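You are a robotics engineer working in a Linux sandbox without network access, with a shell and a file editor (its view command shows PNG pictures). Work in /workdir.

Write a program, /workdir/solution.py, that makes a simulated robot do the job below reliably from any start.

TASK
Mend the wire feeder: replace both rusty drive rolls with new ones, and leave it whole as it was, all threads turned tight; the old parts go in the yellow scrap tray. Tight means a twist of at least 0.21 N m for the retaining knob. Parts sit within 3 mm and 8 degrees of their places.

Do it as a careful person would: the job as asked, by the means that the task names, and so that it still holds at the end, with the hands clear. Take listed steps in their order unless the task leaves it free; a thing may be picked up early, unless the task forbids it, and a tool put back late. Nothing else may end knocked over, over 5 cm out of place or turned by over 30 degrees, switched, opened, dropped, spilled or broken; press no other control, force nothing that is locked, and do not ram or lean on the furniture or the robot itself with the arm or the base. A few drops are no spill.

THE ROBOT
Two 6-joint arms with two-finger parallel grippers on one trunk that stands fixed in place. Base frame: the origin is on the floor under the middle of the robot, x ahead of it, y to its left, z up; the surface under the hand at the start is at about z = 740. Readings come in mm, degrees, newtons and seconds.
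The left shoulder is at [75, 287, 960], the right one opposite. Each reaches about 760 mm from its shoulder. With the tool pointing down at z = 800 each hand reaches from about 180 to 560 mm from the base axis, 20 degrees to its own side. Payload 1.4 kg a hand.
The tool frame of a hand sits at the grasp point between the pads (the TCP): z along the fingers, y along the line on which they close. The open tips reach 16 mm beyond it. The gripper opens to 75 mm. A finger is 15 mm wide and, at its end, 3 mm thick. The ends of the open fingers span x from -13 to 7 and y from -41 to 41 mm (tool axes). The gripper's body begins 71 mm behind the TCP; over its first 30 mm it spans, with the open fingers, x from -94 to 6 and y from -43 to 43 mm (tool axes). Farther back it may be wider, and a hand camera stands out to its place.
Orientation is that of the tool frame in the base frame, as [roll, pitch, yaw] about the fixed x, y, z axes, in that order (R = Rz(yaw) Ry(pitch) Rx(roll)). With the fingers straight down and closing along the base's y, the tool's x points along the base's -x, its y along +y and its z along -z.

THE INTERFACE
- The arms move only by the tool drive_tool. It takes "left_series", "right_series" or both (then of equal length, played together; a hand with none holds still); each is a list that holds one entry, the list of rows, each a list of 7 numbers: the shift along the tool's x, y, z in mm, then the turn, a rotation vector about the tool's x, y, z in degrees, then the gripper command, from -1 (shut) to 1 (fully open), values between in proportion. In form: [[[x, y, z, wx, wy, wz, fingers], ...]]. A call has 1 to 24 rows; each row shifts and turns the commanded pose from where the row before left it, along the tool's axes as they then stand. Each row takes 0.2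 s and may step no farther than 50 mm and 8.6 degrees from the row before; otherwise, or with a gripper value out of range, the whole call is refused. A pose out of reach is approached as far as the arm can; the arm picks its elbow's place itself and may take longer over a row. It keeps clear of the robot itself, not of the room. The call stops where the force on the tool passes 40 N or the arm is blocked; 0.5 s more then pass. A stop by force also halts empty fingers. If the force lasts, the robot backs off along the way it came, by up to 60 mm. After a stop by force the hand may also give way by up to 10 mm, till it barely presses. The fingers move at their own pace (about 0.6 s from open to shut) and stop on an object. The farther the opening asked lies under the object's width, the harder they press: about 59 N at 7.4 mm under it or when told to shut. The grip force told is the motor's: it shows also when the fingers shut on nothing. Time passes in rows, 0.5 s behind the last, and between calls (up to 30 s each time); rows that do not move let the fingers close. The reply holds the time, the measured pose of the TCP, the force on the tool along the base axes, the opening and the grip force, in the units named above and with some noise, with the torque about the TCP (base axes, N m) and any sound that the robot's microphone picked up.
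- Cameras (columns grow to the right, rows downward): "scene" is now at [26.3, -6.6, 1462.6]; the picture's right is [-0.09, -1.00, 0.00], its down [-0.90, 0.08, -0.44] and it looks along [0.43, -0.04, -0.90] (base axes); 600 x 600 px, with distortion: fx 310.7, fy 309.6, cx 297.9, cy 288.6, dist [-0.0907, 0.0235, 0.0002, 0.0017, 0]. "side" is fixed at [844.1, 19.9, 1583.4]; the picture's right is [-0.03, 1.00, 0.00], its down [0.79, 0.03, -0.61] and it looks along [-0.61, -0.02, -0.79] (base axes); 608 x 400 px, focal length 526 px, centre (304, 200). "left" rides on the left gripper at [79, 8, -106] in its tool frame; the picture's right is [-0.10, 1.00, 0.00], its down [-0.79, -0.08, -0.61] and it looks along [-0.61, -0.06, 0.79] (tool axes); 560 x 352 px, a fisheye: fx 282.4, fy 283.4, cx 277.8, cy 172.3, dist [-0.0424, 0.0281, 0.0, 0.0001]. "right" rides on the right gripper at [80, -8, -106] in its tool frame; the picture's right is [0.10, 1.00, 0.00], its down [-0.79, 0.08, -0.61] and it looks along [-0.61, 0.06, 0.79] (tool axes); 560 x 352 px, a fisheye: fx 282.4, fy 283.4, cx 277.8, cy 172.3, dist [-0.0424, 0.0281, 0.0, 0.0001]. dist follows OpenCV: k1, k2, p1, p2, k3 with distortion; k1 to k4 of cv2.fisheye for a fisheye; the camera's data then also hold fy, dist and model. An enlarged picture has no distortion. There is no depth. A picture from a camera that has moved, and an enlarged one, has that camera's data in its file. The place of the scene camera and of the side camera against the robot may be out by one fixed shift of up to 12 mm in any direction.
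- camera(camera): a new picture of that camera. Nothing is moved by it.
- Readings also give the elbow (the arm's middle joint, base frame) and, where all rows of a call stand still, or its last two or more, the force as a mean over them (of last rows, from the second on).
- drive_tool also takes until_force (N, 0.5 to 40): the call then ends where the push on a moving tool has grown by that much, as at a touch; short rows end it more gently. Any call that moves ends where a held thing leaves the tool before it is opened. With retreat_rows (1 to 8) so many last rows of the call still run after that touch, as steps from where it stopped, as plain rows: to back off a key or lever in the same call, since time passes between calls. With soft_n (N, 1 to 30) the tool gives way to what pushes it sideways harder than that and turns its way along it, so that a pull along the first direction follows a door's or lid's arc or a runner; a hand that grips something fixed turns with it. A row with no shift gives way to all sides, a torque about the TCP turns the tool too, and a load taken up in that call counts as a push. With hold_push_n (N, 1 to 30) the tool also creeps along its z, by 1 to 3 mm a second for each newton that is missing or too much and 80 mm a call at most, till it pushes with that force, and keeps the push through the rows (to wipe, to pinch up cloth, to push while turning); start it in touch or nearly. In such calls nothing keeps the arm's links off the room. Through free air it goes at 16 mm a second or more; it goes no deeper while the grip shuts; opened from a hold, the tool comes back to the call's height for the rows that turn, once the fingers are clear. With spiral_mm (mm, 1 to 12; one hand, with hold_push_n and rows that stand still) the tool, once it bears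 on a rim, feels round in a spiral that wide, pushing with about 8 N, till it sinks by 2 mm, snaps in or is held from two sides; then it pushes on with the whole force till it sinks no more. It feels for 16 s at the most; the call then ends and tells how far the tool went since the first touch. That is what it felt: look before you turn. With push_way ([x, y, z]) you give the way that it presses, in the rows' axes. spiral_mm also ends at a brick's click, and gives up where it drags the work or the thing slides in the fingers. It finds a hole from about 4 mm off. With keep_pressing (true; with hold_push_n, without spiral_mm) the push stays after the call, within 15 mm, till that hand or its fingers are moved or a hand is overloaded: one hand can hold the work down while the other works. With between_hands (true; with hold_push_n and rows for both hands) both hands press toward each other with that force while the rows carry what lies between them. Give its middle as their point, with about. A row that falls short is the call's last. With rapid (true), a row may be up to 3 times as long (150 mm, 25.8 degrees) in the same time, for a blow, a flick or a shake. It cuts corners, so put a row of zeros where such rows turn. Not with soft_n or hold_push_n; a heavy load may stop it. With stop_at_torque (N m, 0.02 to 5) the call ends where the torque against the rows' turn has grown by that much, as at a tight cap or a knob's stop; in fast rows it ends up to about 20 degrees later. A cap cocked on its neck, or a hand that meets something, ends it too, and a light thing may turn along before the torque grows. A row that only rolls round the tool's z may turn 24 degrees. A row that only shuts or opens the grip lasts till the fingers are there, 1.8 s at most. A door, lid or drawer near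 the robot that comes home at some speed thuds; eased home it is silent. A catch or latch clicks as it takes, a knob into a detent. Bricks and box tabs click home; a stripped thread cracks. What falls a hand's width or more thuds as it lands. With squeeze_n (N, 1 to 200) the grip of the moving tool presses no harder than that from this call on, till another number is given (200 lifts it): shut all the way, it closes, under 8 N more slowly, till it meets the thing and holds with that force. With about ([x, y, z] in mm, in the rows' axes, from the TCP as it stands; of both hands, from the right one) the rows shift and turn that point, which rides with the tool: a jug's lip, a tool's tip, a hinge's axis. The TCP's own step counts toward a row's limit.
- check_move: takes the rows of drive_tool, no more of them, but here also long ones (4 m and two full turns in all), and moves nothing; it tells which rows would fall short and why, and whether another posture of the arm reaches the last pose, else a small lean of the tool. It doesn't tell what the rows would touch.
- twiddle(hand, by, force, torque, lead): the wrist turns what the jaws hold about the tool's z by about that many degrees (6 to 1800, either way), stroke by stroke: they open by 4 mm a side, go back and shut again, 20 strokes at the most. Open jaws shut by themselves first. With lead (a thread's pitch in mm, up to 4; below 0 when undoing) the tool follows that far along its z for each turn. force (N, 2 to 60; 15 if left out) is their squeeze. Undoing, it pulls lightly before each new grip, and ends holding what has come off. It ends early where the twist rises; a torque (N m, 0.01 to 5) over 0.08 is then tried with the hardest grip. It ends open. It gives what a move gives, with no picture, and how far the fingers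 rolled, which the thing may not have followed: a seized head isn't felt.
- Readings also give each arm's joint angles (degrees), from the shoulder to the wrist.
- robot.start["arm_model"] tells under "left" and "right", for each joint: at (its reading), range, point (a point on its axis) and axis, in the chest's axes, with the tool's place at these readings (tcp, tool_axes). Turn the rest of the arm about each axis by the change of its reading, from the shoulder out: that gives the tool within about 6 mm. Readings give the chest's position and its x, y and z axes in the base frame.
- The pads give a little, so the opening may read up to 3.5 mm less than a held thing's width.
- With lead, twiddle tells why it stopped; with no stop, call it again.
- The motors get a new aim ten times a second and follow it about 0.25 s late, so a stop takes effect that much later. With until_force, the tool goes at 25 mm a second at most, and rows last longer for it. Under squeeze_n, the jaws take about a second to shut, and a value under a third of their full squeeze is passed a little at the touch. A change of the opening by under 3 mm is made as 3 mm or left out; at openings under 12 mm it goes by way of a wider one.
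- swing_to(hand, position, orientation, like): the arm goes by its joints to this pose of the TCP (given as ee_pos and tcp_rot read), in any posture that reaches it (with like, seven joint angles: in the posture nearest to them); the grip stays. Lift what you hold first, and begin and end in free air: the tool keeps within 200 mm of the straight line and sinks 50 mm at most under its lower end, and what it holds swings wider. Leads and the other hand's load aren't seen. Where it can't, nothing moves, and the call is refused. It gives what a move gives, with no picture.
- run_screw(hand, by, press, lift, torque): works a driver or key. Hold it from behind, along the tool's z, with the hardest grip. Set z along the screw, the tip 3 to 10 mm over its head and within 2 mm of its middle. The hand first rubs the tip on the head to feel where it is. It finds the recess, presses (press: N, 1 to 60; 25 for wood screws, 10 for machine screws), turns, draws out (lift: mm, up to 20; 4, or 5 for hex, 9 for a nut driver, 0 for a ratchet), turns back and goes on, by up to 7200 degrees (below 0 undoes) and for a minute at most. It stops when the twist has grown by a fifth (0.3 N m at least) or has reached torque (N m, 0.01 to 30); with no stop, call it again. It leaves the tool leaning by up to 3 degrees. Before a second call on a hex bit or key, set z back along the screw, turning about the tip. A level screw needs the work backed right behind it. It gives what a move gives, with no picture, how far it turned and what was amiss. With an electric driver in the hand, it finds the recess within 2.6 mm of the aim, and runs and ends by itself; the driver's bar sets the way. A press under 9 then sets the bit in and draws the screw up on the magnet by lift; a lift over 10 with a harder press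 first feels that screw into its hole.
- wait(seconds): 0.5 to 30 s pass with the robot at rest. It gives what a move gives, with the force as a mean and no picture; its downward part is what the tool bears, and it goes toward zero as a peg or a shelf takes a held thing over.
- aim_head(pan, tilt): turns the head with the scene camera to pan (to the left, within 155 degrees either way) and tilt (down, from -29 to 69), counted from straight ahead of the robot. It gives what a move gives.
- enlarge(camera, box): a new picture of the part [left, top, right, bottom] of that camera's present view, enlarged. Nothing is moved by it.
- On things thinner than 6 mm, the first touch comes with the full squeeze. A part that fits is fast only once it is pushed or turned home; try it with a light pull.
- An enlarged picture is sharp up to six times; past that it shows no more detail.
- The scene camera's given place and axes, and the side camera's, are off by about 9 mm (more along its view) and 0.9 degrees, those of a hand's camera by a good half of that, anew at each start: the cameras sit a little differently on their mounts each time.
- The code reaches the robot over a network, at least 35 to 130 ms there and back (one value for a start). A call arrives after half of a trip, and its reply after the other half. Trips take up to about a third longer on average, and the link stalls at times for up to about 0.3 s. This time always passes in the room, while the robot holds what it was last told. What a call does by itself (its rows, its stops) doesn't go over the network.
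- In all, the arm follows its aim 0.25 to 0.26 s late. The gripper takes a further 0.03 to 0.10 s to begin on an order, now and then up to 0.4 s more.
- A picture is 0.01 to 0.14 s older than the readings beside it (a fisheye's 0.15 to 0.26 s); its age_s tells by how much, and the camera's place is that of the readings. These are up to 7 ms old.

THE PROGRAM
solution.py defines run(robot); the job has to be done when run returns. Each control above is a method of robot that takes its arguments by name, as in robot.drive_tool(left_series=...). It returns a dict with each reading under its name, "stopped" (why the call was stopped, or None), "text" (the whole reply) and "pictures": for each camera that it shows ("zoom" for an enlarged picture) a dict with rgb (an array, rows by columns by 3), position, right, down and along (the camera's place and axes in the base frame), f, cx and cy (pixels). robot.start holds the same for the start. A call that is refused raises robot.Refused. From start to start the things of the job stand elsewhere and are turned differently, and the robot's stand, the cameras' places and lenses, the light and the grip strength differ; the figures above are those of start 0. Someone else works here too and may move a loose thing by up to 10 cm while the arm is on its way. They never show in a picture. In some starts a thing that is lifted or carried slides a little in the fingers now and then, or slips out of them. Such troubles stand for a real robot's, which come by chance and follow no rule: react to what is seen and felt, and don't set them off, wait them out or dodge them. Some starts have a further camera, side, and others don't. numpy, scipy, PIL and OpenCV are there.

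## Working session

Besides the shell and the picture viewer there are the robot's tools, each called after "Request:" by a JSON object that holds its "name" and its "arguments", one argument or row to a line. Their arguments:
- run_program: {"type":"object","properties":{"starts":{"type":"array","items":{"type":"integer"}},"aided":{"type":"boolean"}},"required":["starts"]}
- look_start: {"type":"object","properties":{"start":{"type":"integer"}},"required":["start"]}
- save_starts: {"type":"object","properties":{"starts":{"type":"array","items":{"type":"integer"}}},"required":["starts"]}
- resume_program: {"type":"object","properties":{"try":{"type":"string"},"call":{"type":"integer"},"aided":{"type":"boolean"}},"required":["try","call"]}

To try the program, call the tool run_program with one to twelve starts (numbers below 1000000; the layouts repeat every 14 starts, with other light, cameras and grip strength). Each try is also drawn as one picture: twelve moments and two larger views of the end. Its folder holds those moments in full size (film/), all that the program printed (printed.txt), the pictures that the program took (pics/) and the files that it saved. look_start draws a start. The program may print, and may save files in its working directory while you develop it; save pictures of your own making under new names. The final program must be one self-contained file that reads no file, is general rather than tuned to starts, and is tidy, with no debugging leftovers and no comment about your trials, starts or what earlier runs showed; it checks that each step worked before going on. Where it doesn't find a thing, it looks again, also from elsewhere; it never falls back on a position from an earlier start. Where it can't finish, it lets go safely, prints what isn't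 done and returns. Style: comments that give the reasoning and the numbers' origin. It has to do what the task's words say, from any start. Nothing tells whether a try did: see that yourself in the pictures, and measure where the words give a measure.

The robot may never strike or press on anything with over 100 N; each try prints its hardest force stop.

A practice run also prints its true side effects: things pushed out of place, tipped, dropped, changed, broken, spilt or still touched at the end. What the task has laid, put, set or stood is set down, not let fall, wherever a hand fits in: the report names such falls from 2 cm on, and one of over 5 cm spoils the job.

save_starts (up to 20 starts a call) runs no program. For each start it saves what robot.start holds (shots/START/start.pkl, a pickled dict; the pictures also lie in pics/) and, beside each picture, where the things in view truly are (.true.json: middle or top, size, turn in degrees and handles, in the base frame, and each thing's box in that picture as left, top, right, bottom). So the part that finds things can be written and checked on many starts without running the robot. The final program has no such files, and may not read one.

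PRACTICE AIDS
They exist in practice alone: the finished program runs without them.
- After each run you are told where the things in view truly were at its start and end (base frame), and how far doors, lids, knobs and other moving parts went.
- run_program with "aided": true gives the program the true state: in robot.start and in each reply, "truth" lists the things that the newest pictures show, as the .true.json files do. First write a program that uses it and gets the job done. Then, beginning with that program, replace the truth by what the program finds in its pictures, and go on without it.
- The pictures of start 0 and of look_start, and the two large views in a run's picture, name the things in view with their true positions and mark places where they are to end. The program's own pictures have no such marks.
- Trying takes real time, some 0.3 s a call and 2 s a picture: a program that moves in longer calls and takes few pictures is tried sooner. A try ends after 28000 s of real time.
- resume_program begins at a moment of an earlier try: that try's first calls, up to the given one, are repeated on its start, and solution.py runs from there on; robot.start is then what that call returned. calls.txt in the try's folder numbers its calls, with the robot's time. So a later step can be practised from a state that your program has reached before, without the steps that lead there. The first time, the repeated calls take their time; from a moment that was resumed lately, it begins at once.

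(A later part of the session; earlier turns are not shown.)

```bash
cd /workdir && wc -l src/* && cat dev/mk.sh && cat src/10_geometry.py src/20_shapes.py
```

```text
  141 src/10_geometry.py
  190 src/20_shapes.py
  232 src/30_vision.py
   92 src/35_table.py
  277 src/40_arm.py
  144 src/45_hand.py
  343 src/50_bench.py
  433 src/60_job.py
 1852 total
#!/bin/bash
# usage: mk.sh [dev runner]; without an argument builds the final file
cd /workdir
python3 - "$@" <<'PY'
import glob,sys
s='\n\n\n'.join(open(f).read().strip('\n') for f in sorted(glob.glob('src/*.py')))+'\n'
if sys.argv[1:]: s+=open('dev/hooks.py').read()+''.join(open(f).read() for f in sys.argv[1:])
compile(s,'solution.py','exec'); open('solution.py','w').write(s); print(len(s.splitlines()),'lines')
PY
"""Mends the wire feeder: knobs off, rusty rolls into the scrap tray, new rolls on, knobs tight.

A roll has 0.4 mm of play on its shaft, while the arms' readings are out by millimetres
and degrees. So the bolted-down feeder serves as the measure of everything: a model of its
edges, matched in a hand's camera, tells where that hand truly is, and the same camera
tells where a part stands and how it sits between the fingers.

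The program keeps a list of the six parts and their places, and always takes the first
step that this list leaves to do. Each step checks its own outcome; after a setback (a
part was moved, or slipped) the table is surveyed anew and the work goes on from there.
"""

from collections import Counter
from contextlib import suppress
from functools import partial
from itertools import chain, count, islice, product

import cv2
import numpy as np

inv = np.linalg.inv
norm = np.linalg.norm
UP = np.array([0.0, 0, 1])


class Setback(Exception):
    """A step didn't work out; the job takes stock and goes on from what it then sees."""


class OutOfReach(Setback):
    """No grasp serves both where a thing is and where it is to go."""


# ---------------------------------------------------------------- geometry
# Poses are 4 x 4 matrices; lengths are in mm and angles in degrees.

def rot(vector):
    return cv2.Rodrigues(np.radians(np.asarray(vector, float)))[0]


def rotvec(R):
    return np.degrees(cv2.Rodrigues(np.ascontiguousarray(R))[0].ravel())


def pose(R=np.eye(3), p=(0, 0, 0)):
    T = np.eye(4)
    T[:3, :3], T[:3, 3] = R, p
    return T


def shift(x=0.0, y=0.0, z=0.0):
    return pose(p=(x, y, z))


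def spin(angle):
    return pose(rot((0, 0, angle)))


def tipped(way, angle):
    """An orientation whose z axis leans by angle toward the heading way."""
    return spin(way) @ pose(rot((0, angle, 0)))


def squared(axes, origin):
    """The pose with these three axes, whose figures come rounded."""
    U, _, Vt = np.linalg.svd(np.array(axes, float).T)
    return pose(U @ Vt, origin)


def apply(T, points):
    return np.asarray(points, float) @ T[:3, :3].T + T[:3, 3]


def gap(A, B):
    """The shift and the turn, in base axes, that take pose A to pose B."""
    return np.r_[B[:3, 3] - A[:3, 3], rotvec(B[:3, :3] @ A[:3, :3].T)]


def nudged(T, step):
    """The inverse of gap: T, shifted and turned about its own origin."""
    return pose(rot(step[3:]) @ T[:3, :3], T[:3, 3] + step[:3])


def wrap(angle, period=360.0):
    return (angle + period / 2) % period - period / 2


def heading(T):
    return np.degrees(np.arctan2(T[1, 0], T[0, 0]))


def lean(T):
    """The angle between a pose's z axis and the vertical."""
    return np.degrees(np.arccos(np.clip(T[2, 2], -1, 1)))


def upright(T):
    return shift(*T[:3, 3]) @ spin(heading(T))


def line(A, B):
    """Poses at most 25 mm apart on the straight way from A to B."""
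    step = gap(A, B)
    n = int(norm(step[:3]) / 25) + 1
    return [nudged(A, step * (i + 1) / n) for i in range(n)]


def aim(yaw, tilt):
    """A tool orientation. At (0, 0) the fingers point down and the hand's camera
    is on the robot's side; tilt swings the tips away from the camera's side
    about the closing axis, so the pads stay upright."""
    return pose(rot((0, 0, yaw)) @ rot((0, -tilt, 0)) @ np.diag([-1.0, 1, -1]))


def tilt_of(T):
    return np.degrees(np.arcsin(-T[2, 0]))


def circle(x, y, radius, n=48, phase=0.0):
    a = np.radians(phase) + np.arange(n) * 2 * np.pi / n
    return np.c_[x + radius * np.cos(a), y + radius * np.sin(a)]


def rect(x0, x1, y0, y1):
    y0, y1 = sorted((y0, y1))
    return np.array([[x0, y0], [x1, y0], [x1, y1], [x0, y1]], float)


def steps(span, step):
    """Values step apart from -span to span, with 0 among them."""
    return np.arange(-(span // step), span // step + 1) * float(step)


def lattice(x=(0,), y=(0,), z=(0,)):
    return np.stack(np.meshgrid(x, y, z, indexing='ij'), -1).reshape(-1, 3).astype(float)


def raised(outline, z):
    return np.c_[outline, np.full(len(outline), float(z))]


# ---------------------------------------------------------------- shapes

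# What a surface looks like. PLAIN things only hide others.
DARK, RED, PLATE, STEEL, RUST, PLAIN = range(1, 7)


class Shape:
    """Prisms (outline, bottom, top, skin) along z, and points on their edges.

    Each point knows its edge's direction and the two faces that meet there, which
    tells from where it is seen. A clockwise outline is a hole.
    """

    def __init__(self, prisms, spacing):
        self.prisms, rows = prisms, []

        def add(points, *columns):
            rows.append(np.hstack([points] + [np.ones((len(points), 1)) * c for c in columns]))

        for outline, bottom, top, skin in prisms:
            if skin in (RED, PLAIN):
                continue
            sides = np.roll(outline, -1, 0) - outline
            lengths = norm(sides, axis=1)
            along = raised(sides / lengths[:, None], 0)
            outward = np.cross(along, UP)
            counts = np.maximum(1, np.round(lengths / spacing)).astype(int)
            k = np.repeat(np.arange(len(outline)), counts)
            shares = np.concatenate([(np.arange(n) + 0.5) / n for n in counts])
            rim = outline[k] + sides[k] * shares[:, None]
            add(raised(rim, top), along[k], UP, outward[k], [skin, True])
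            add(raised(rim, bottom), along[k], -UP, outward[k], [skin, True])
            for z in np.linspace(bottom, top, int((top - bottom) / spacing) + 1)[1:-1]:
                add(raised(outline, z), UP, np.roll(outward, 1, 0), outward, [skin, False])
        rows = np.vstack(rows)
        self.points, self.along, self.face, self.other = (rows[:, i:i + 3] for i in (0, 3, 6, 9))
        self.skin, self.rim = rows[:, 12].astype(int), rows[:, 13] > 0

    def facing(self, eye):
        to_eye = eye - self.points
        return (to_eye * self.face).sum(1) > 0, (to_eye * self.other).sum(1) > 0


class Fixture(Shape):
    """A shape seen from above, known by its outlines and the colours on their two sides."""

    # For the skin inside and the skin outside: the mix of red, green and blue that rises outward.
    CONTRASTS = {(DARK, PLATE): (0, 1, 0), (PLATE, RED): (1, -1, 0), (STEEL, DARK): (0, -1, 0),
                 (RUST, PLATE): (-1, 1, 0), (RUST, DARK): (-1, 1, 0)}

    def edges(self, view, T):
        """The edge points that show at pose T, with their pixels, normals and colour mixes."""
        one, other = self.facing(inv(T)[:3, 3])
        k = np.flatnonzero(one != other)
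        pixels, normals = view.across(T, self.points[k], self.along[k])
        outward = view.pixels(apply(T, self.points[k] + 0.1 * (self.face[k] + self.other[k]))) - pixels
        normals *= np.sign((outward * normals).sum(1))[:, None]
        probes = pixels + np.array([-1.5, 2, 3.5])[:, None, None] * normals
        inside, near, far = sample(view.paint(T, self.prisms), probes, cv2.INTER_NEAREST)
        mix = np.zeros((len(k), 3))
        for (a, b), colour in self.CONTRASTS.items():
            mix[(self.skin[k] == a) & (inside == a) & (near == b) & (far == b)] = colour
        use = mix.any(1)
        return self.points[k[use]], pixels[use], normals[use], mix[use]

    def match(self, view, T, reach):
        points, pixels, normals, mix = view.in_sight(self.edges(view, T))
        offset, found = peaks((slopes(view.smooth, pixels, normals, reach) * mix[:, None]).sum(2), 2.5)
        return points, pixels + offset[:, None] * normals, normals, found


class Part(Shape):
    """A loose part, about round, with its bore as the last prism. It is known by all
    its edges, whatever their colour: steel mirrors the room, and anything may lie behind.

    period is the turn after which it looks the same. The pads hold it at the yaw flats,
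    where the opening reads width; the tool's point pad is then on its axis, and the
    finger tips reach down to tips. Let go with a lean of up to rights, it tips upright.
    """

    def __init__(self, name, prisms, period, flats, width, pad, tips, rights):
        super().__init__(prisms, 1.2)
        self.name, self.period, self.flats, self.rights = name, period, flats, rights
        self.width, self.pad, self.tips = width, np.array(pad, float), tips
        self.radius, self.half = norm(self.points[:, :2], axis=1).max(), self.points[:, 2].max()
        self.hull = np.vstack([raised(circle(0, 0, self.radius, 16), z) for z in (-self.half, self.half)])

    def grasp(self, yaw, tilt):
        """The tool's pose, in the part's axes, that holds it upright."""
        T = aim(yaw, tilt) @ shift(*-self.pad)
        return shift(z=self.tips - apply(T, FINGER_EDGE)[:, 2].min()) @ T

    def postures(self, level):
        """The orientations in which it may stand level, or else lie tipped, in
        families that lean alike. A roll is the same either way up."""
        for angle in np.arange(0, 91 if self.flats is None else 181, 22.5):
            if level and not angle % 180:
                yield [tipped(turn, angle) for turn in steps(self.period / 2, 7.5)]
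            elif not level and angle % 180:
                yield [tipped(way, angle) @ spin(turn) for way in range(0, 360, 15) for turn in (0, self.period / 2)]

    def edges(self, view, T):
        eye = inv(T)[:3, 3]
        one, other = self.facing(eye)
        k = np.flatnonzero(self.rim & (one | other))
        # An edge is hidden if its line of sight runs through the part.
        rays = eye - self.points[k]
        rays /= norm(rays, axis=1)[:, None]
        probes = self.points[k] + np.array([0, 1, 2, 4, 7, 11, 16])[:, None, None] * rays
        radius, z = norm(probes[..., :2], axis=2), probes[..., 2]
        solid = np.any([(z > bottom) & (z < top) & (radius < norm(outline, axis=1).min() - 0.3)
                        for outline, bottom, top, _ in self.prisms[:-1]], axis=0)
        k = k[~(solid & (radius > norm(self.prisms[-1][0][0]))).any(0)]
        return (self.points[k], *view.across(T, self.points[k], self.along[k]))

    def match(self, view, T, reach):
        points, pixels, normals = view.in_sight(self.edges(view, T))
        offset, found = peaks(norm(slopes(view.even, pixels, normals, reach), axis=2), 1.2)
        return points, pixels + offset[:, None] * normals, normals, found


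# ---------------------------------------------------------------- dimensions
# All were fitted to close-up pictures from many sides, to about 0.2 mm. Places are in
# the feeder's frame: the origin is on the table, midway under the two shafts; x runs
# from the feeder's front to its back, y to the left.

TABLE_Z = 740.0                 # in the robot's base frame, as the task gives it
SHAFT_Y = 34.0
BODY_TOP, PLATE_TOP, HEX_TOP, STUD_TOP = 52.0, 58.0, 82.3, 92.0
ROLL_SEAT, KNOB_SEAT = 77.0, 95.0       # the heights of the parts' middles when fitted
PITCH = 1.25                    # M8, right-handed; the knob is off after 6 turns
TRAY_SIZE, TRAY_FLOOR, TRAY_RIM = (150.0, 130.0), 4.0, 30.0
LEAFLET_TOP = 265.0
BODY_OUTLINE = rect(-61, 102, -122, 122)
PLATE_POINTS = lattice(np.linspace(-45, 75, 9), np.linspace(-75, 75, 9), [PLATE_TOP])


def cog(x, y, teeth, root, tip, phase):
    """A gear's outline. A tooth takes 0.72 of the pitch at its foot and 0.26 at its crest."""
    a = np.radians(phase + (np.arange(teeth)[:, None] + [-.36, -.13, .13, .36]).ravel() * 360 / teeth)
    return np.c_[x, y] + np.tile([root, tip, tip, root], teeth)[:, None] * np.c_[np.cos(a), np.sin(a)]


def feeder_prisms():
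    """The feeder without rolls and knobs."""
    prisms = [(BODY_OUTLINE, 0, BODY_TOP, RED),
              (rect(-53.1, 94.4, -104.9, 104.9), 56.5, 57, PLATE),      # plate, as its rounded edge shows
              (rect(-6, 46, -154, -122), 0, 50, PLAIN),                 # torch socket
              (rect(-46, -20, -146, 146), 0, 6, PLAIN),                 # feet
              (cog(-21, 0, 16, 15.1, 17.95, 2.8), 58.9, 66.1, DARK)]    # pinion
    for y, half in ((0, 3.75), (90, 6.75), (-90, 6.75)):                # wire guides and their tubes
        prisms += [(rect(14.85, 26.2, y - half, y + half), 58.4, 80.7, DARK),
                   (rect(18, 23, y - half - 7, y + half + 7), 74, 79.7, PLAIN)]
    for side in (1, -1):
        y = side * SHAFT_Y
        lever = apply(shift(48.9, side * 88) @ spin(side * -52), raised(rect(-10, 47, -8, 8), 0))[:, :2]
        prisms += [(cog(0, y, 22, 21.55, 24.4, 10.2), 58.9, 66.1, DARK),
                   (circle(0, y, 14, 24), 66.1, 71, STEEL),             # the roll's seat
                   (circle(0, y, 10.2, 6, 30), 71, HEX_TOP, PLAIN),
                   (circle(0, y, 4.3, 8), HEX_TOP, STUD_TOP, PLAIN),
                   (lever, 58, 70.2, PLATE),                            # the idler's lever, pivot and roll
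                   (circle(48.9, side * 88, 5, 12), 70.2, 72.4, DARK),
                   (circle(77.5, side * 51.3, 16.5, 16), 60, 82, PLAIN)]
    return prisms


def knob_outline():
    a = np.arange(64) * np.pi / 32
    return (13.95 + np.cos(8 * a))[:, None] * np.c_[np.cos(a), np.sin(a)]


# The outline of a finger as its hand's camera sees it, in tool axes, with y counted
# outward from the pad: down the slanting back, across the tip and up the front.
FINGER_EDGE = np.array([[-47.4, 2, -31.5], [-17.6, 0, 1.3], [-5.1, 0, 15.4], [5, 0, 15.3],
                        [5.9, 2.6, 16], [6, 7.5, -12.1], [5.9, 20.7, -43.5]])

# Its sections: z, x from and to, and the thickness.
FINGER = np.array([[16, -5, 6, 3], [-13, -32, 6, 8.5], [-44, -62, 6, 21], [-57, -94, 7, 28]])

# The bore is 0.4 mm wider all round than the shaft, and turns 5 degrees either way on it.
ROLL = Part('roll', [(circle(0, 0, 19.37), -4.5, 6, STEEL), (circle(0, 0, 20), 2.8, 5.4, STEEL),
                     (circle(0, 0, 20), -1.15, 1.15, STEEL), (circle(0, 0, 20), -5.4, -2.8, STEEL),
                     (circle(0, 0, 10.66, 6, 30)[::-1], -6, 6, STEEL)],
            period=60, flats=None, width=39.2, pad=(-1.5, 0, 11), tips=-5, rights=60)
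# Each pad bears on two of the eight lobes, so the knob can't rock in the grip.
KNOB = Part('knob', [(knob_outline(), -3.7, 11.7, DARK), (circle(0, 0, 12.45, 32), -12, -1, STEEL),
                     (circle(0, 0, 4.45, 24)[::-1], -12, 11.7, DARK)],
            period=45, flats=22.5, width=27, pad=(-3, 0, 8), tips=-5, rights=35)
```

```bash
cd /workdir && cat src/30_vision.py src/35_table.py
```

```text
# ---------------------------------------------------------------- pictures

SURE = 0.46     # a part that is there has 0.5 to 0.9 of its edges matched, anything else under 0.45
LEVEL = 10.0    # a part that seems to lean by less stands upright


def camera_pose(picture):
    return squared([picture['right'], picture['down'], picture['along']], picture['position'])


def project(lens, Q):
    """The pixels of points given in a camera's axes, through that camera's lens."""
    xy = Q[..., :2] / np.maximum(Q[..., 2:], 1e-3)
    if 'dist' in lens:
        k, r2 = lens['dist'], np.minimum((xy ** 2).sum(-1, keepdims=True), 1e4) + 1e-12
        if lens.get('model') == 'fisheye':
            a = np.arctan(np.sqrt(r2))
            xy = xy * a * (1 + a ** 2 * (k[0] + a ** 2 * (k[1] + a ** 2 * (k[2] + a ** 2 * k[3])))) / np.sqrt(r2)
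        else:
            xy = (xy * (1 + r2 * (k[0] + r2 * (k[1] + r2 * k[4])) + 2 * (xy @ [k[3], k[2]])[..., None])
                  + r2 * [k[3], k[2]])
    # Pixel centres lie at whole numbers in OpenCV, at halves in the camera's data.
    return xy * [lens['f'], lens.get('fy', lens['f'])] + [lens['cx'] - 0.5, lens['cy'] - 0.5]


def sample(image, pixels, how=cv2.INTER_LINEAR):
    if not pixels.size:
        return np.zeros(pixels.shape[:2] + image.shape[2:], image.dtype)
    pixels = np.clip(pixels, -1e4, 1e4).astype(np.float32)
    return cv2.remap(image, pixels[..., 0], pixels[..., 1], how, borderMode=cv2.BORDER_REPLICATE)


def tints(rgb):
    """Red less green and green less blue, as shares of the light; shadows hardly change them."""
    return -np.diff(rgb, axis=-1) / (rgb.sum(-1, keepdims=True) + 30)


class View:
    """A picture, with the place of its camera and of whatever blocks its sight."""

    def __init__(self, picture, place, blockers=()):
        self.lens, self.place = picture, place
        self.rgb = np.ascontiguousarray(picture['rgb'])
        self.smooth = cv2.GaussianBlur(self.rgb.astype(np.float32), (0, 0), 0.8)
        self.even = 60 * np.log(self.smooth + 25)       # edges on black count as much as those on grey
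        self.size = np.array(self.rgb.shape[1::-1])
        self.blocked = np.zeros(self.rgb.shape[:2], np.uint8)
        for corners in blockers:
            cv2.fillConvexPoly(self.blocked, cv2.convexHull(self.fixed(corners)), 1, shift=3)

    def pixels(self, Q):
        return project(self.lens, Q)

    def fixed(self, Q):
        """Pixels in eighths, as OpenCV's drawing takes them."""
        return np.clip(self.pixels(Q) * 8, -1e6, 1e6).round().astype(np.int32)

    def clear(self, pixels):
        """Which of these pixels are in the picture and not blocked."""
        column, row = np.moveaxis(np.clip(pixels.round(), 0, self.size - 1).astype(int), -1, 0)
        return (self.blocked[row, column] == 0) & (pixels > 4).all(-1) & (pixels < self.size - 5).all(-1)

    def in_sight(self, edges):
        use = self.clear(edges[1])
        return [column[use] for column in edges]

    def warmth(self, points):
        """How much redder than blue the picture mostly is at these points."""
        pixels = self.pixels(apply(inv(self.place), points))
        return np.median(tints(sample(self.smooth, pixels[None])).sum(-1))

    def edge_maps(self, slack):
        """For each of eight directions: how surely an edge across it lies within slack pixels."""
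        dx, dy = (cv2.Sobel(self.even, -1, *order, scale=1 / 8) for order in ((1, 0), (0, 1)))
        angle = 0.5 * np.arctan2(2 * (dx * dy).sum(2), (dx * dx - dy * dy).sum(2))
        strength = np.clip(np.sqrt((dx * dx + dy * dy).sum(2)) / 2.5 - 0.4, 0, 1)
        disc = cv2.getStructuringElement(cv2.MORPH_ELLIPSE, (2 * slack + 1,) * 2)
        maps = np.array([cv2.blur(cv2.dilate(strength * np.clip(
            1.8 - abs(wrap(angle * 8 / np.pi - way, 8)) * 1.5, 0, 1), disc), (slack | 1,) * 2) for way in range(8)])
        # What can't be seen speaks neither for a pose nor against it.
        maps[:, self.blocked > 0] = maps[:, [0, -1]] = maps[:, :, [0, -1]] = 0.3
        return maps

    def across(self, T, points, along):
        """The pixels of edge points at pose T (in the camera's axes), and the unit normals there."""
        pixels = self.pixels(apply(T, points))
        d = self.pixels(apply(T, points + 0.1 * along)) - pixels
        return pixels, d[:, ::-1] * [-1, 1] / np.maximum(norm(d, axis=1), 1e-9)[:, None]

    def paint(self, T, prisms):
        """The skin that each pixel should show; low and far prisms are painted first."""
        skins, eye = np.zeros_like(self.blocked), inv(T)[:3, 3]
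        for outline, bottom, top, skin in sorted(prisms, key=lambda p: (p[2], -norm(p[0].mean(0) - eye[:2]))):
            low, high = (self.fixed(apply(T, raised(outline, z))) for z in (bottom, top))
            for wall in np.stack([low, np.roll(low, -1, 0), np.roll(high, -1, 0), high], 1):
                cv2.fillConvexPoly(skins, wall, skin, shift=3)
            cv2.fillPoly(skins, [high], skin, shift=3)
        return skins


def slopes(image, pixels, normals, reach):
    """The image's slope along each normal, every half pixel out to reach either way."""
    s = np.arange(-reach - 1.5, reach + 1.6, 0.5)
    lines = pixels[:, None] + s[:, None] * normals[:, None]
    aside = normals[:, None, ::-1] * [1.5, -1.5]
    values = sum(sample(image, lines + k * aside) for k in (-1, 0, 1)) / 3
    return (values[:, 4:] - values[:, :-4]) / 2


def peaks(strength, least):
    """Where each row of slopes peaks, in pixels from its middle, and whether it is a real edge."""
    s = (np.arange(strength.shape[1]) - strength.shape[1] // 2) / 2
    i, j = 1 + (strength * (1 - 0.3 * (s / s[-1]) ** 2))[:, 1:-1].argmax(1), np.arange(len(strength))
    a, b, c = strength[j, i - 1], strength[j, i], strength[j, i + 1]
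    found = (b > least) & (b > np.maximum(a, c) - 0.12 * least)
    return s[i] + 0.25 * np.clip((c - a) / np.maximum(2 * b - a - c, 1e-9), -2, 2), found


def fit(view, shape, T, reaches, doubt):
    """Moves a shape's pose T, in the camera's axes, till its edges lie on the picture's.

    Edges are sought ever nearer by reaches (pixels). The pose is taken to be out by about
    doubt, along and about its own axes. Returns it with the share of the edge points
    that are within a pixel.
    """
    prior, stiffness = T, 1 / np.square(doubt)
    for reach in reaches:
        points, targets, normals, found = shape.match(view, T, reach)
        if found.sum() < 20:
            return T, 0.0
        scale = max(reach / 2.5, 0.7)
        for _ in range(3):
            Q = apply(T, points)
            miss = ((targets - view.pixels(Q)) * normals).sum(1)
            G = view.lens['f'] / Q[:, 2:] * np.c_[normals, -(normals * Q[:, :2]).sum(1) / Q[:, 2]] @ T[:3, :3]
            J = np.c_[G, np.radians(np.cross(points, G))]
            weight = found / (1 + (miss / scale) ** 2) ** 2 / scale ** 2      # strays count for little
            step = np.linalg.solve(J.T @ (weight[:, None] * J) + np.diag(stiffness),
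                                   J.T @ (weight * miss) + stiffness * gap(np.eye(4), inv(T) @ prior))
            T = T @ pose(rot(step[3:]), step[:3])
    return T, float(np.mean(found & (abs(miss) < 1)))


def search(view, shape, guesses, shifts, step, doubt, tries=5):
    """The best pose of a shape among all guesses, each moved by all shifts (step mm apart).

    A quick score, how much edge of the right direction lies near the shape's edge points,
    picks a few unlike poses; the one that then fits best is returned, with its share.
    Poses are in the frame that the view's place is in.
    """
    to_camera = inv(view.place)
    shifts = shifts @ to_camera[:3, :3].T
    guesses = [to_camera @ T for T in guesses]
    slack = int(np.ceil(0.6 * step * view.lens['f'] / norm(apply(guesses[0], shape.points.mean(0)))))
    maps = view.edge_maps(slack)
    scores = np.zeros((len(guesses), len(shifts)))
    for i, T in enumerate(guesses):
        points, _, normals = shape.edges(view, T)[:3]
        if len(points):
            k = np.linspace(0, len(points) - 1, 120).astype(int)
            way = np.round(np.arctan2(normals[k, 1], normals[k, 0]) * 8 / np.pi).astype(int) % 8
            pixels = view.pixels(apply(T, points[k]) + shifts[:, None])
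            column, row = np.clip(pixels.round(), 0, view.size - 1).astype(int).transpose(2, 0, 1)
            scores[i] = maps[way, row, column].mean(1)
    results = []
    for _ in range(tries):
        i, j = np.unravel_index(scores.argmax(), scores.shape)
        reaches = np.geomspace(max(1.5 * slack, 3), 2, 5).round()
        results.append(fit(view, shape, shift(*shifts[j]) @ guesses[i], reaches, doubt))
        alike = np.array([norm(gap(guesses[i], T)) < 8 for T in guesses])
        scores[np.ix_(alike, norm(shifts - shifts[j], axis=1) < 2.2 * step)] = -1
    T, share = max(results, key=lambda result: result[1])
    # Like edges side by side, as on a roll's grooves, can hold a fit one groove off.
    for hop in np.vstack([np.eye(3), -np.eye(3)]) * 2 * step if 0.25 < share < 0.8 else ():
        results.append(fit(view, shape, shift(*hop) @ T, reaches, doubt))
    T, share = max(results, key=lambda result: result[1])
    return view.place @ T, share


def locate(view, part, point, span, orientations, doubt):
    """The search for a part within span mm of a point."""
    step = max(0.8, span / 14)
    shifts = lattice(steps(span, step), steps(span, step), steps(min(span, 8), 3 * step))
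    return search(view, part, [shift(*point) @ R for R in orientations], shifts, step, doubt)


class Eye:
    """A camera. Its place, like all that it finds, is in the feeder's frame."""

    def __init__(self, robot, name):
        self.robot, self.name, self.lens = robot, name, robot.start['pictures'][name]
        self.cast = 0.0     # the warmth of grey things in its pictures

    def blockers(self):
        """Convex blocks, in the camera's axes, that are in its way."""
        return []

    def enlarge(self, point, size):
        """An enlarged picture, size raw pixels wide, around a point in the camera's axes."""
        # The enlargement is square, as wide as its box; a flat box lets it come nearer the edge.
        half = np.array([size / 2, size / 8])
        middle = np.clip(project(self.lens, np.array(point, float)), half, self.lens['rgb'].shape[1::-1] - half)
        box = [int(round(v)) for v in (*(middle - half), *(middle + half))]
        return self.robot.enlarge(camera=self.name, box=box)['pictures']['zoom']

    def look(self, point=None, radius=None, blockers=()):
        """The whole picture, or an enlargement that holds a ball around a point."""
        if point is None:
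            picture = self.robot.camera(camera=self.name)['pictures'][self.name]
        else:
            point = apply(inv(self.place), point)
            picture = self.enlarge(point, np.clip(2 * radius / norm(point) * self.lens['f'], 95, 280))
        return View(picture, self.place, [*self.blockers(), *blockers])

    def screens(self, point):
        """The feeder's body as a blocker, if the camera looks from over it at a point beside it."""
        low, high = BODY_OUTLINE.min(0), BODY_OUTLINE.max(0)
        beside, eye = (np.r_[low - p[:2], p[:2] - high] for p in (point, self.place[:3, 3]))
        block = apply(inv(self.place), lattice(*np.linspace(low, high, 12).T, (0, 56)))
        block = block[block[:, 2] > 30]
        return [block] if beside.max() > 0 > eye[beside.argmax()] and len(block) else []

    def close_up(self, point, radius):
        return self.look(point, radius + 10, self.screens(point))

    def find(self, part, near, span):
        """The pose of a part that lies about as near has it, to within span mm; or None."""
        tilt = 1 if lean(near) < LEVEL else 8
        turns = [pose(near[:3, :3]) @ spin(turn) for turn in steps(part.period / 2, 7.5)]
        view = self.close_up(near[:3, 3], part.radius + span)
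        T, share = locate(view, part, near[:3, 3], span, turns, (5, 5, 5, tilt, tilt, 10))
        return T if share > SURE else None
# ---------------------------------------------------------------- the table from above

CELL = 2.0
XS, YS = steps(400, CELL), steps(700, CELL)


def cells(points):
    """The map's rows and columns at these places."""
    index = np.round((points[..., :2] - [XS[0], YS[0]]) / CELL)
    return np.clip(index, 0, [len(XS) - 1, len(YS) - 1]).astype(np.int32)


def disc(radius):
    return cv2.getStructuringElement(cv2.MORPH_ELLIPSE, (2 * int(round(radius / CELL)) + 1,) * 2)


class Map:
    """A picture redrawn from straight above, as if all in it lay at the height z.
    What lies behind the prisms counts as not seen."""

    def __init__(self, view, z, prisms=()):
        Q = apply(inv(view.place), lattice(XS, YS, [z])).reshape(len(XS), len(YS), 3)
        pixels = view.pixels(Q)
        self.z, self.rgb = z, sample(view.smooth, pixels)
        hidden = cv2.dilate(sample(view.paint(inv(view.place), prisms), pixels, cv2.INTER_NEAREST), disc(4)) > 0
        self.seen = view.clear(pixels) & (Q[..., 2] > 0.3 * norm(Q, axis=2)) & ~hidden
        tint = tints(self.rgb)
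        self.red, self.yellow = tint[..., 0] > 0.24, tint[..., 1] > 0.18
        # The cameras' casts differ, so the table's colour is taken from the picture itself.
        around = self.seen & ~self.yellow & (abs(XS[:, None]) < 150) & (abs(YS) < 450)
        table = np.median(tint[around], axis=0) if around.any() else np.zeros(2)
        self.odd = (norm(tint - table, axis=2) > 0.045) & ~self.yellow
        # Whatever is wider than any part: the leaflet, the floor.
        self.bulk = cv2.morphologyEx(np.uint8(self.odd & ~hidden), cv2.MORPH_OPEN, disc(32)) > 0

    def spots(self, mask, size, on, off, least, unseen=0.4):
        """The poses, best first, where mask is set on one band and not on another, if given.

        The bands are in mm outside the outline of a circle (size is its radius) or of a
        rectangle (size is its two sides). What isn't seen counts with the share unseen.
        """
        mask = np.where(self.seen, mask, unseen).astype(np.float32)
        is_round = np.isscalar(size)
        side = steps((size if is_round else norm(size) / 2) + 35, CELL)
        turns, scores = [0] if is_round else np.arange(-90, 90, 3), []
        for turn in turns:
            uv = abs(apply(spin(-turn), lattice(side, side))[:, :2]).reshape(len(side), len(side), 2)
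            outside = norm(uv, axis=2) - size if is_round else (uv - np.array(size) / 2).max(2)
            bands = [(outside >= low) & (outside <= high) for low, high in filter(None, (on, off))]
            scores.append(cv2.filter2D(mask, -1, sum(sign * band / band.sum() for sign, band in zip((1, -1), bands))))
        best, poses = np.max(scores, axis=0), []
        while best.max() > least and len(poses) < 20:
            i, j = np.unravel_index(best.argmax(), best.shape)
            turn = turns[np.argmax([score[i, j] for score in scores])]
            poses.append(shift(XS[i], YS[j], self.z) @ spin(turn))
            cv2.circle(best, (int(j), int(i)), int(1.5 * np.max(size) / CELL), 0, -1)
        return poses


# ---------------------------------------------------------------- what a hand may run into

def finger_points(opening):
    sections = np.vstack([np.linspace(a, b, 6) for a, b in zip(FINGER, FINGER[1:])])
    return np.array([(x, sign * (opening / 2 + y), z) for z, back, front, thick in sections
                     for x in np.linspace(back, front, 8) for y in (0, thick) for sign in (1, -1)])


# In tool axes: the gripper's body as the task gives it, the wrist, and the camera on its stalk.
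BODY = np.vstack([lattice(np.linspace(-94, 6, 8), np.linspace(-43, 43, 7), (-71, -105)),
                  lattice((-90, -50, -10), (-40, 0, 40), (-150, -220)),
                  lattice((72, 100), (-22, 0, 22), (-98, -128))])


class Obstacles:
    """The heights of everything on the table, grown by a margin; a hand that
    is free at a pose is also free all the way up from it."""

    def __init__(self, prisms, wall, margin):
        heights = wall * np.float32(LEAFLET_TOP)
        for outline, _, top, _ in sorted(prisms, key=lambda prism: prism[2]):
            cv2.fillPoly(heights, [cells(outline)[:, ::-1].copy()], float(top))
        self.margin = margin
        self.near, self.far = cv2.dilate(heights, disc(margin)), cv2.dilate(heights, disc(margin + 8))

    def headroom(self, T, fingers):
        """How far a hand with these points at its end could sink from T."""
        tips, body = apply(T, fingers), apply(T, BODY)
        return min((tips[:, 2] - self.near[tuple(cells(tips).T)]).min() + 0.5,
                   (body[:, 2] - self.far[tuple(cells(body).T)]).min() - self.margin - 6)

    def free(self, T, fingers):
        return self.headroom(T, fingers) > 0
```

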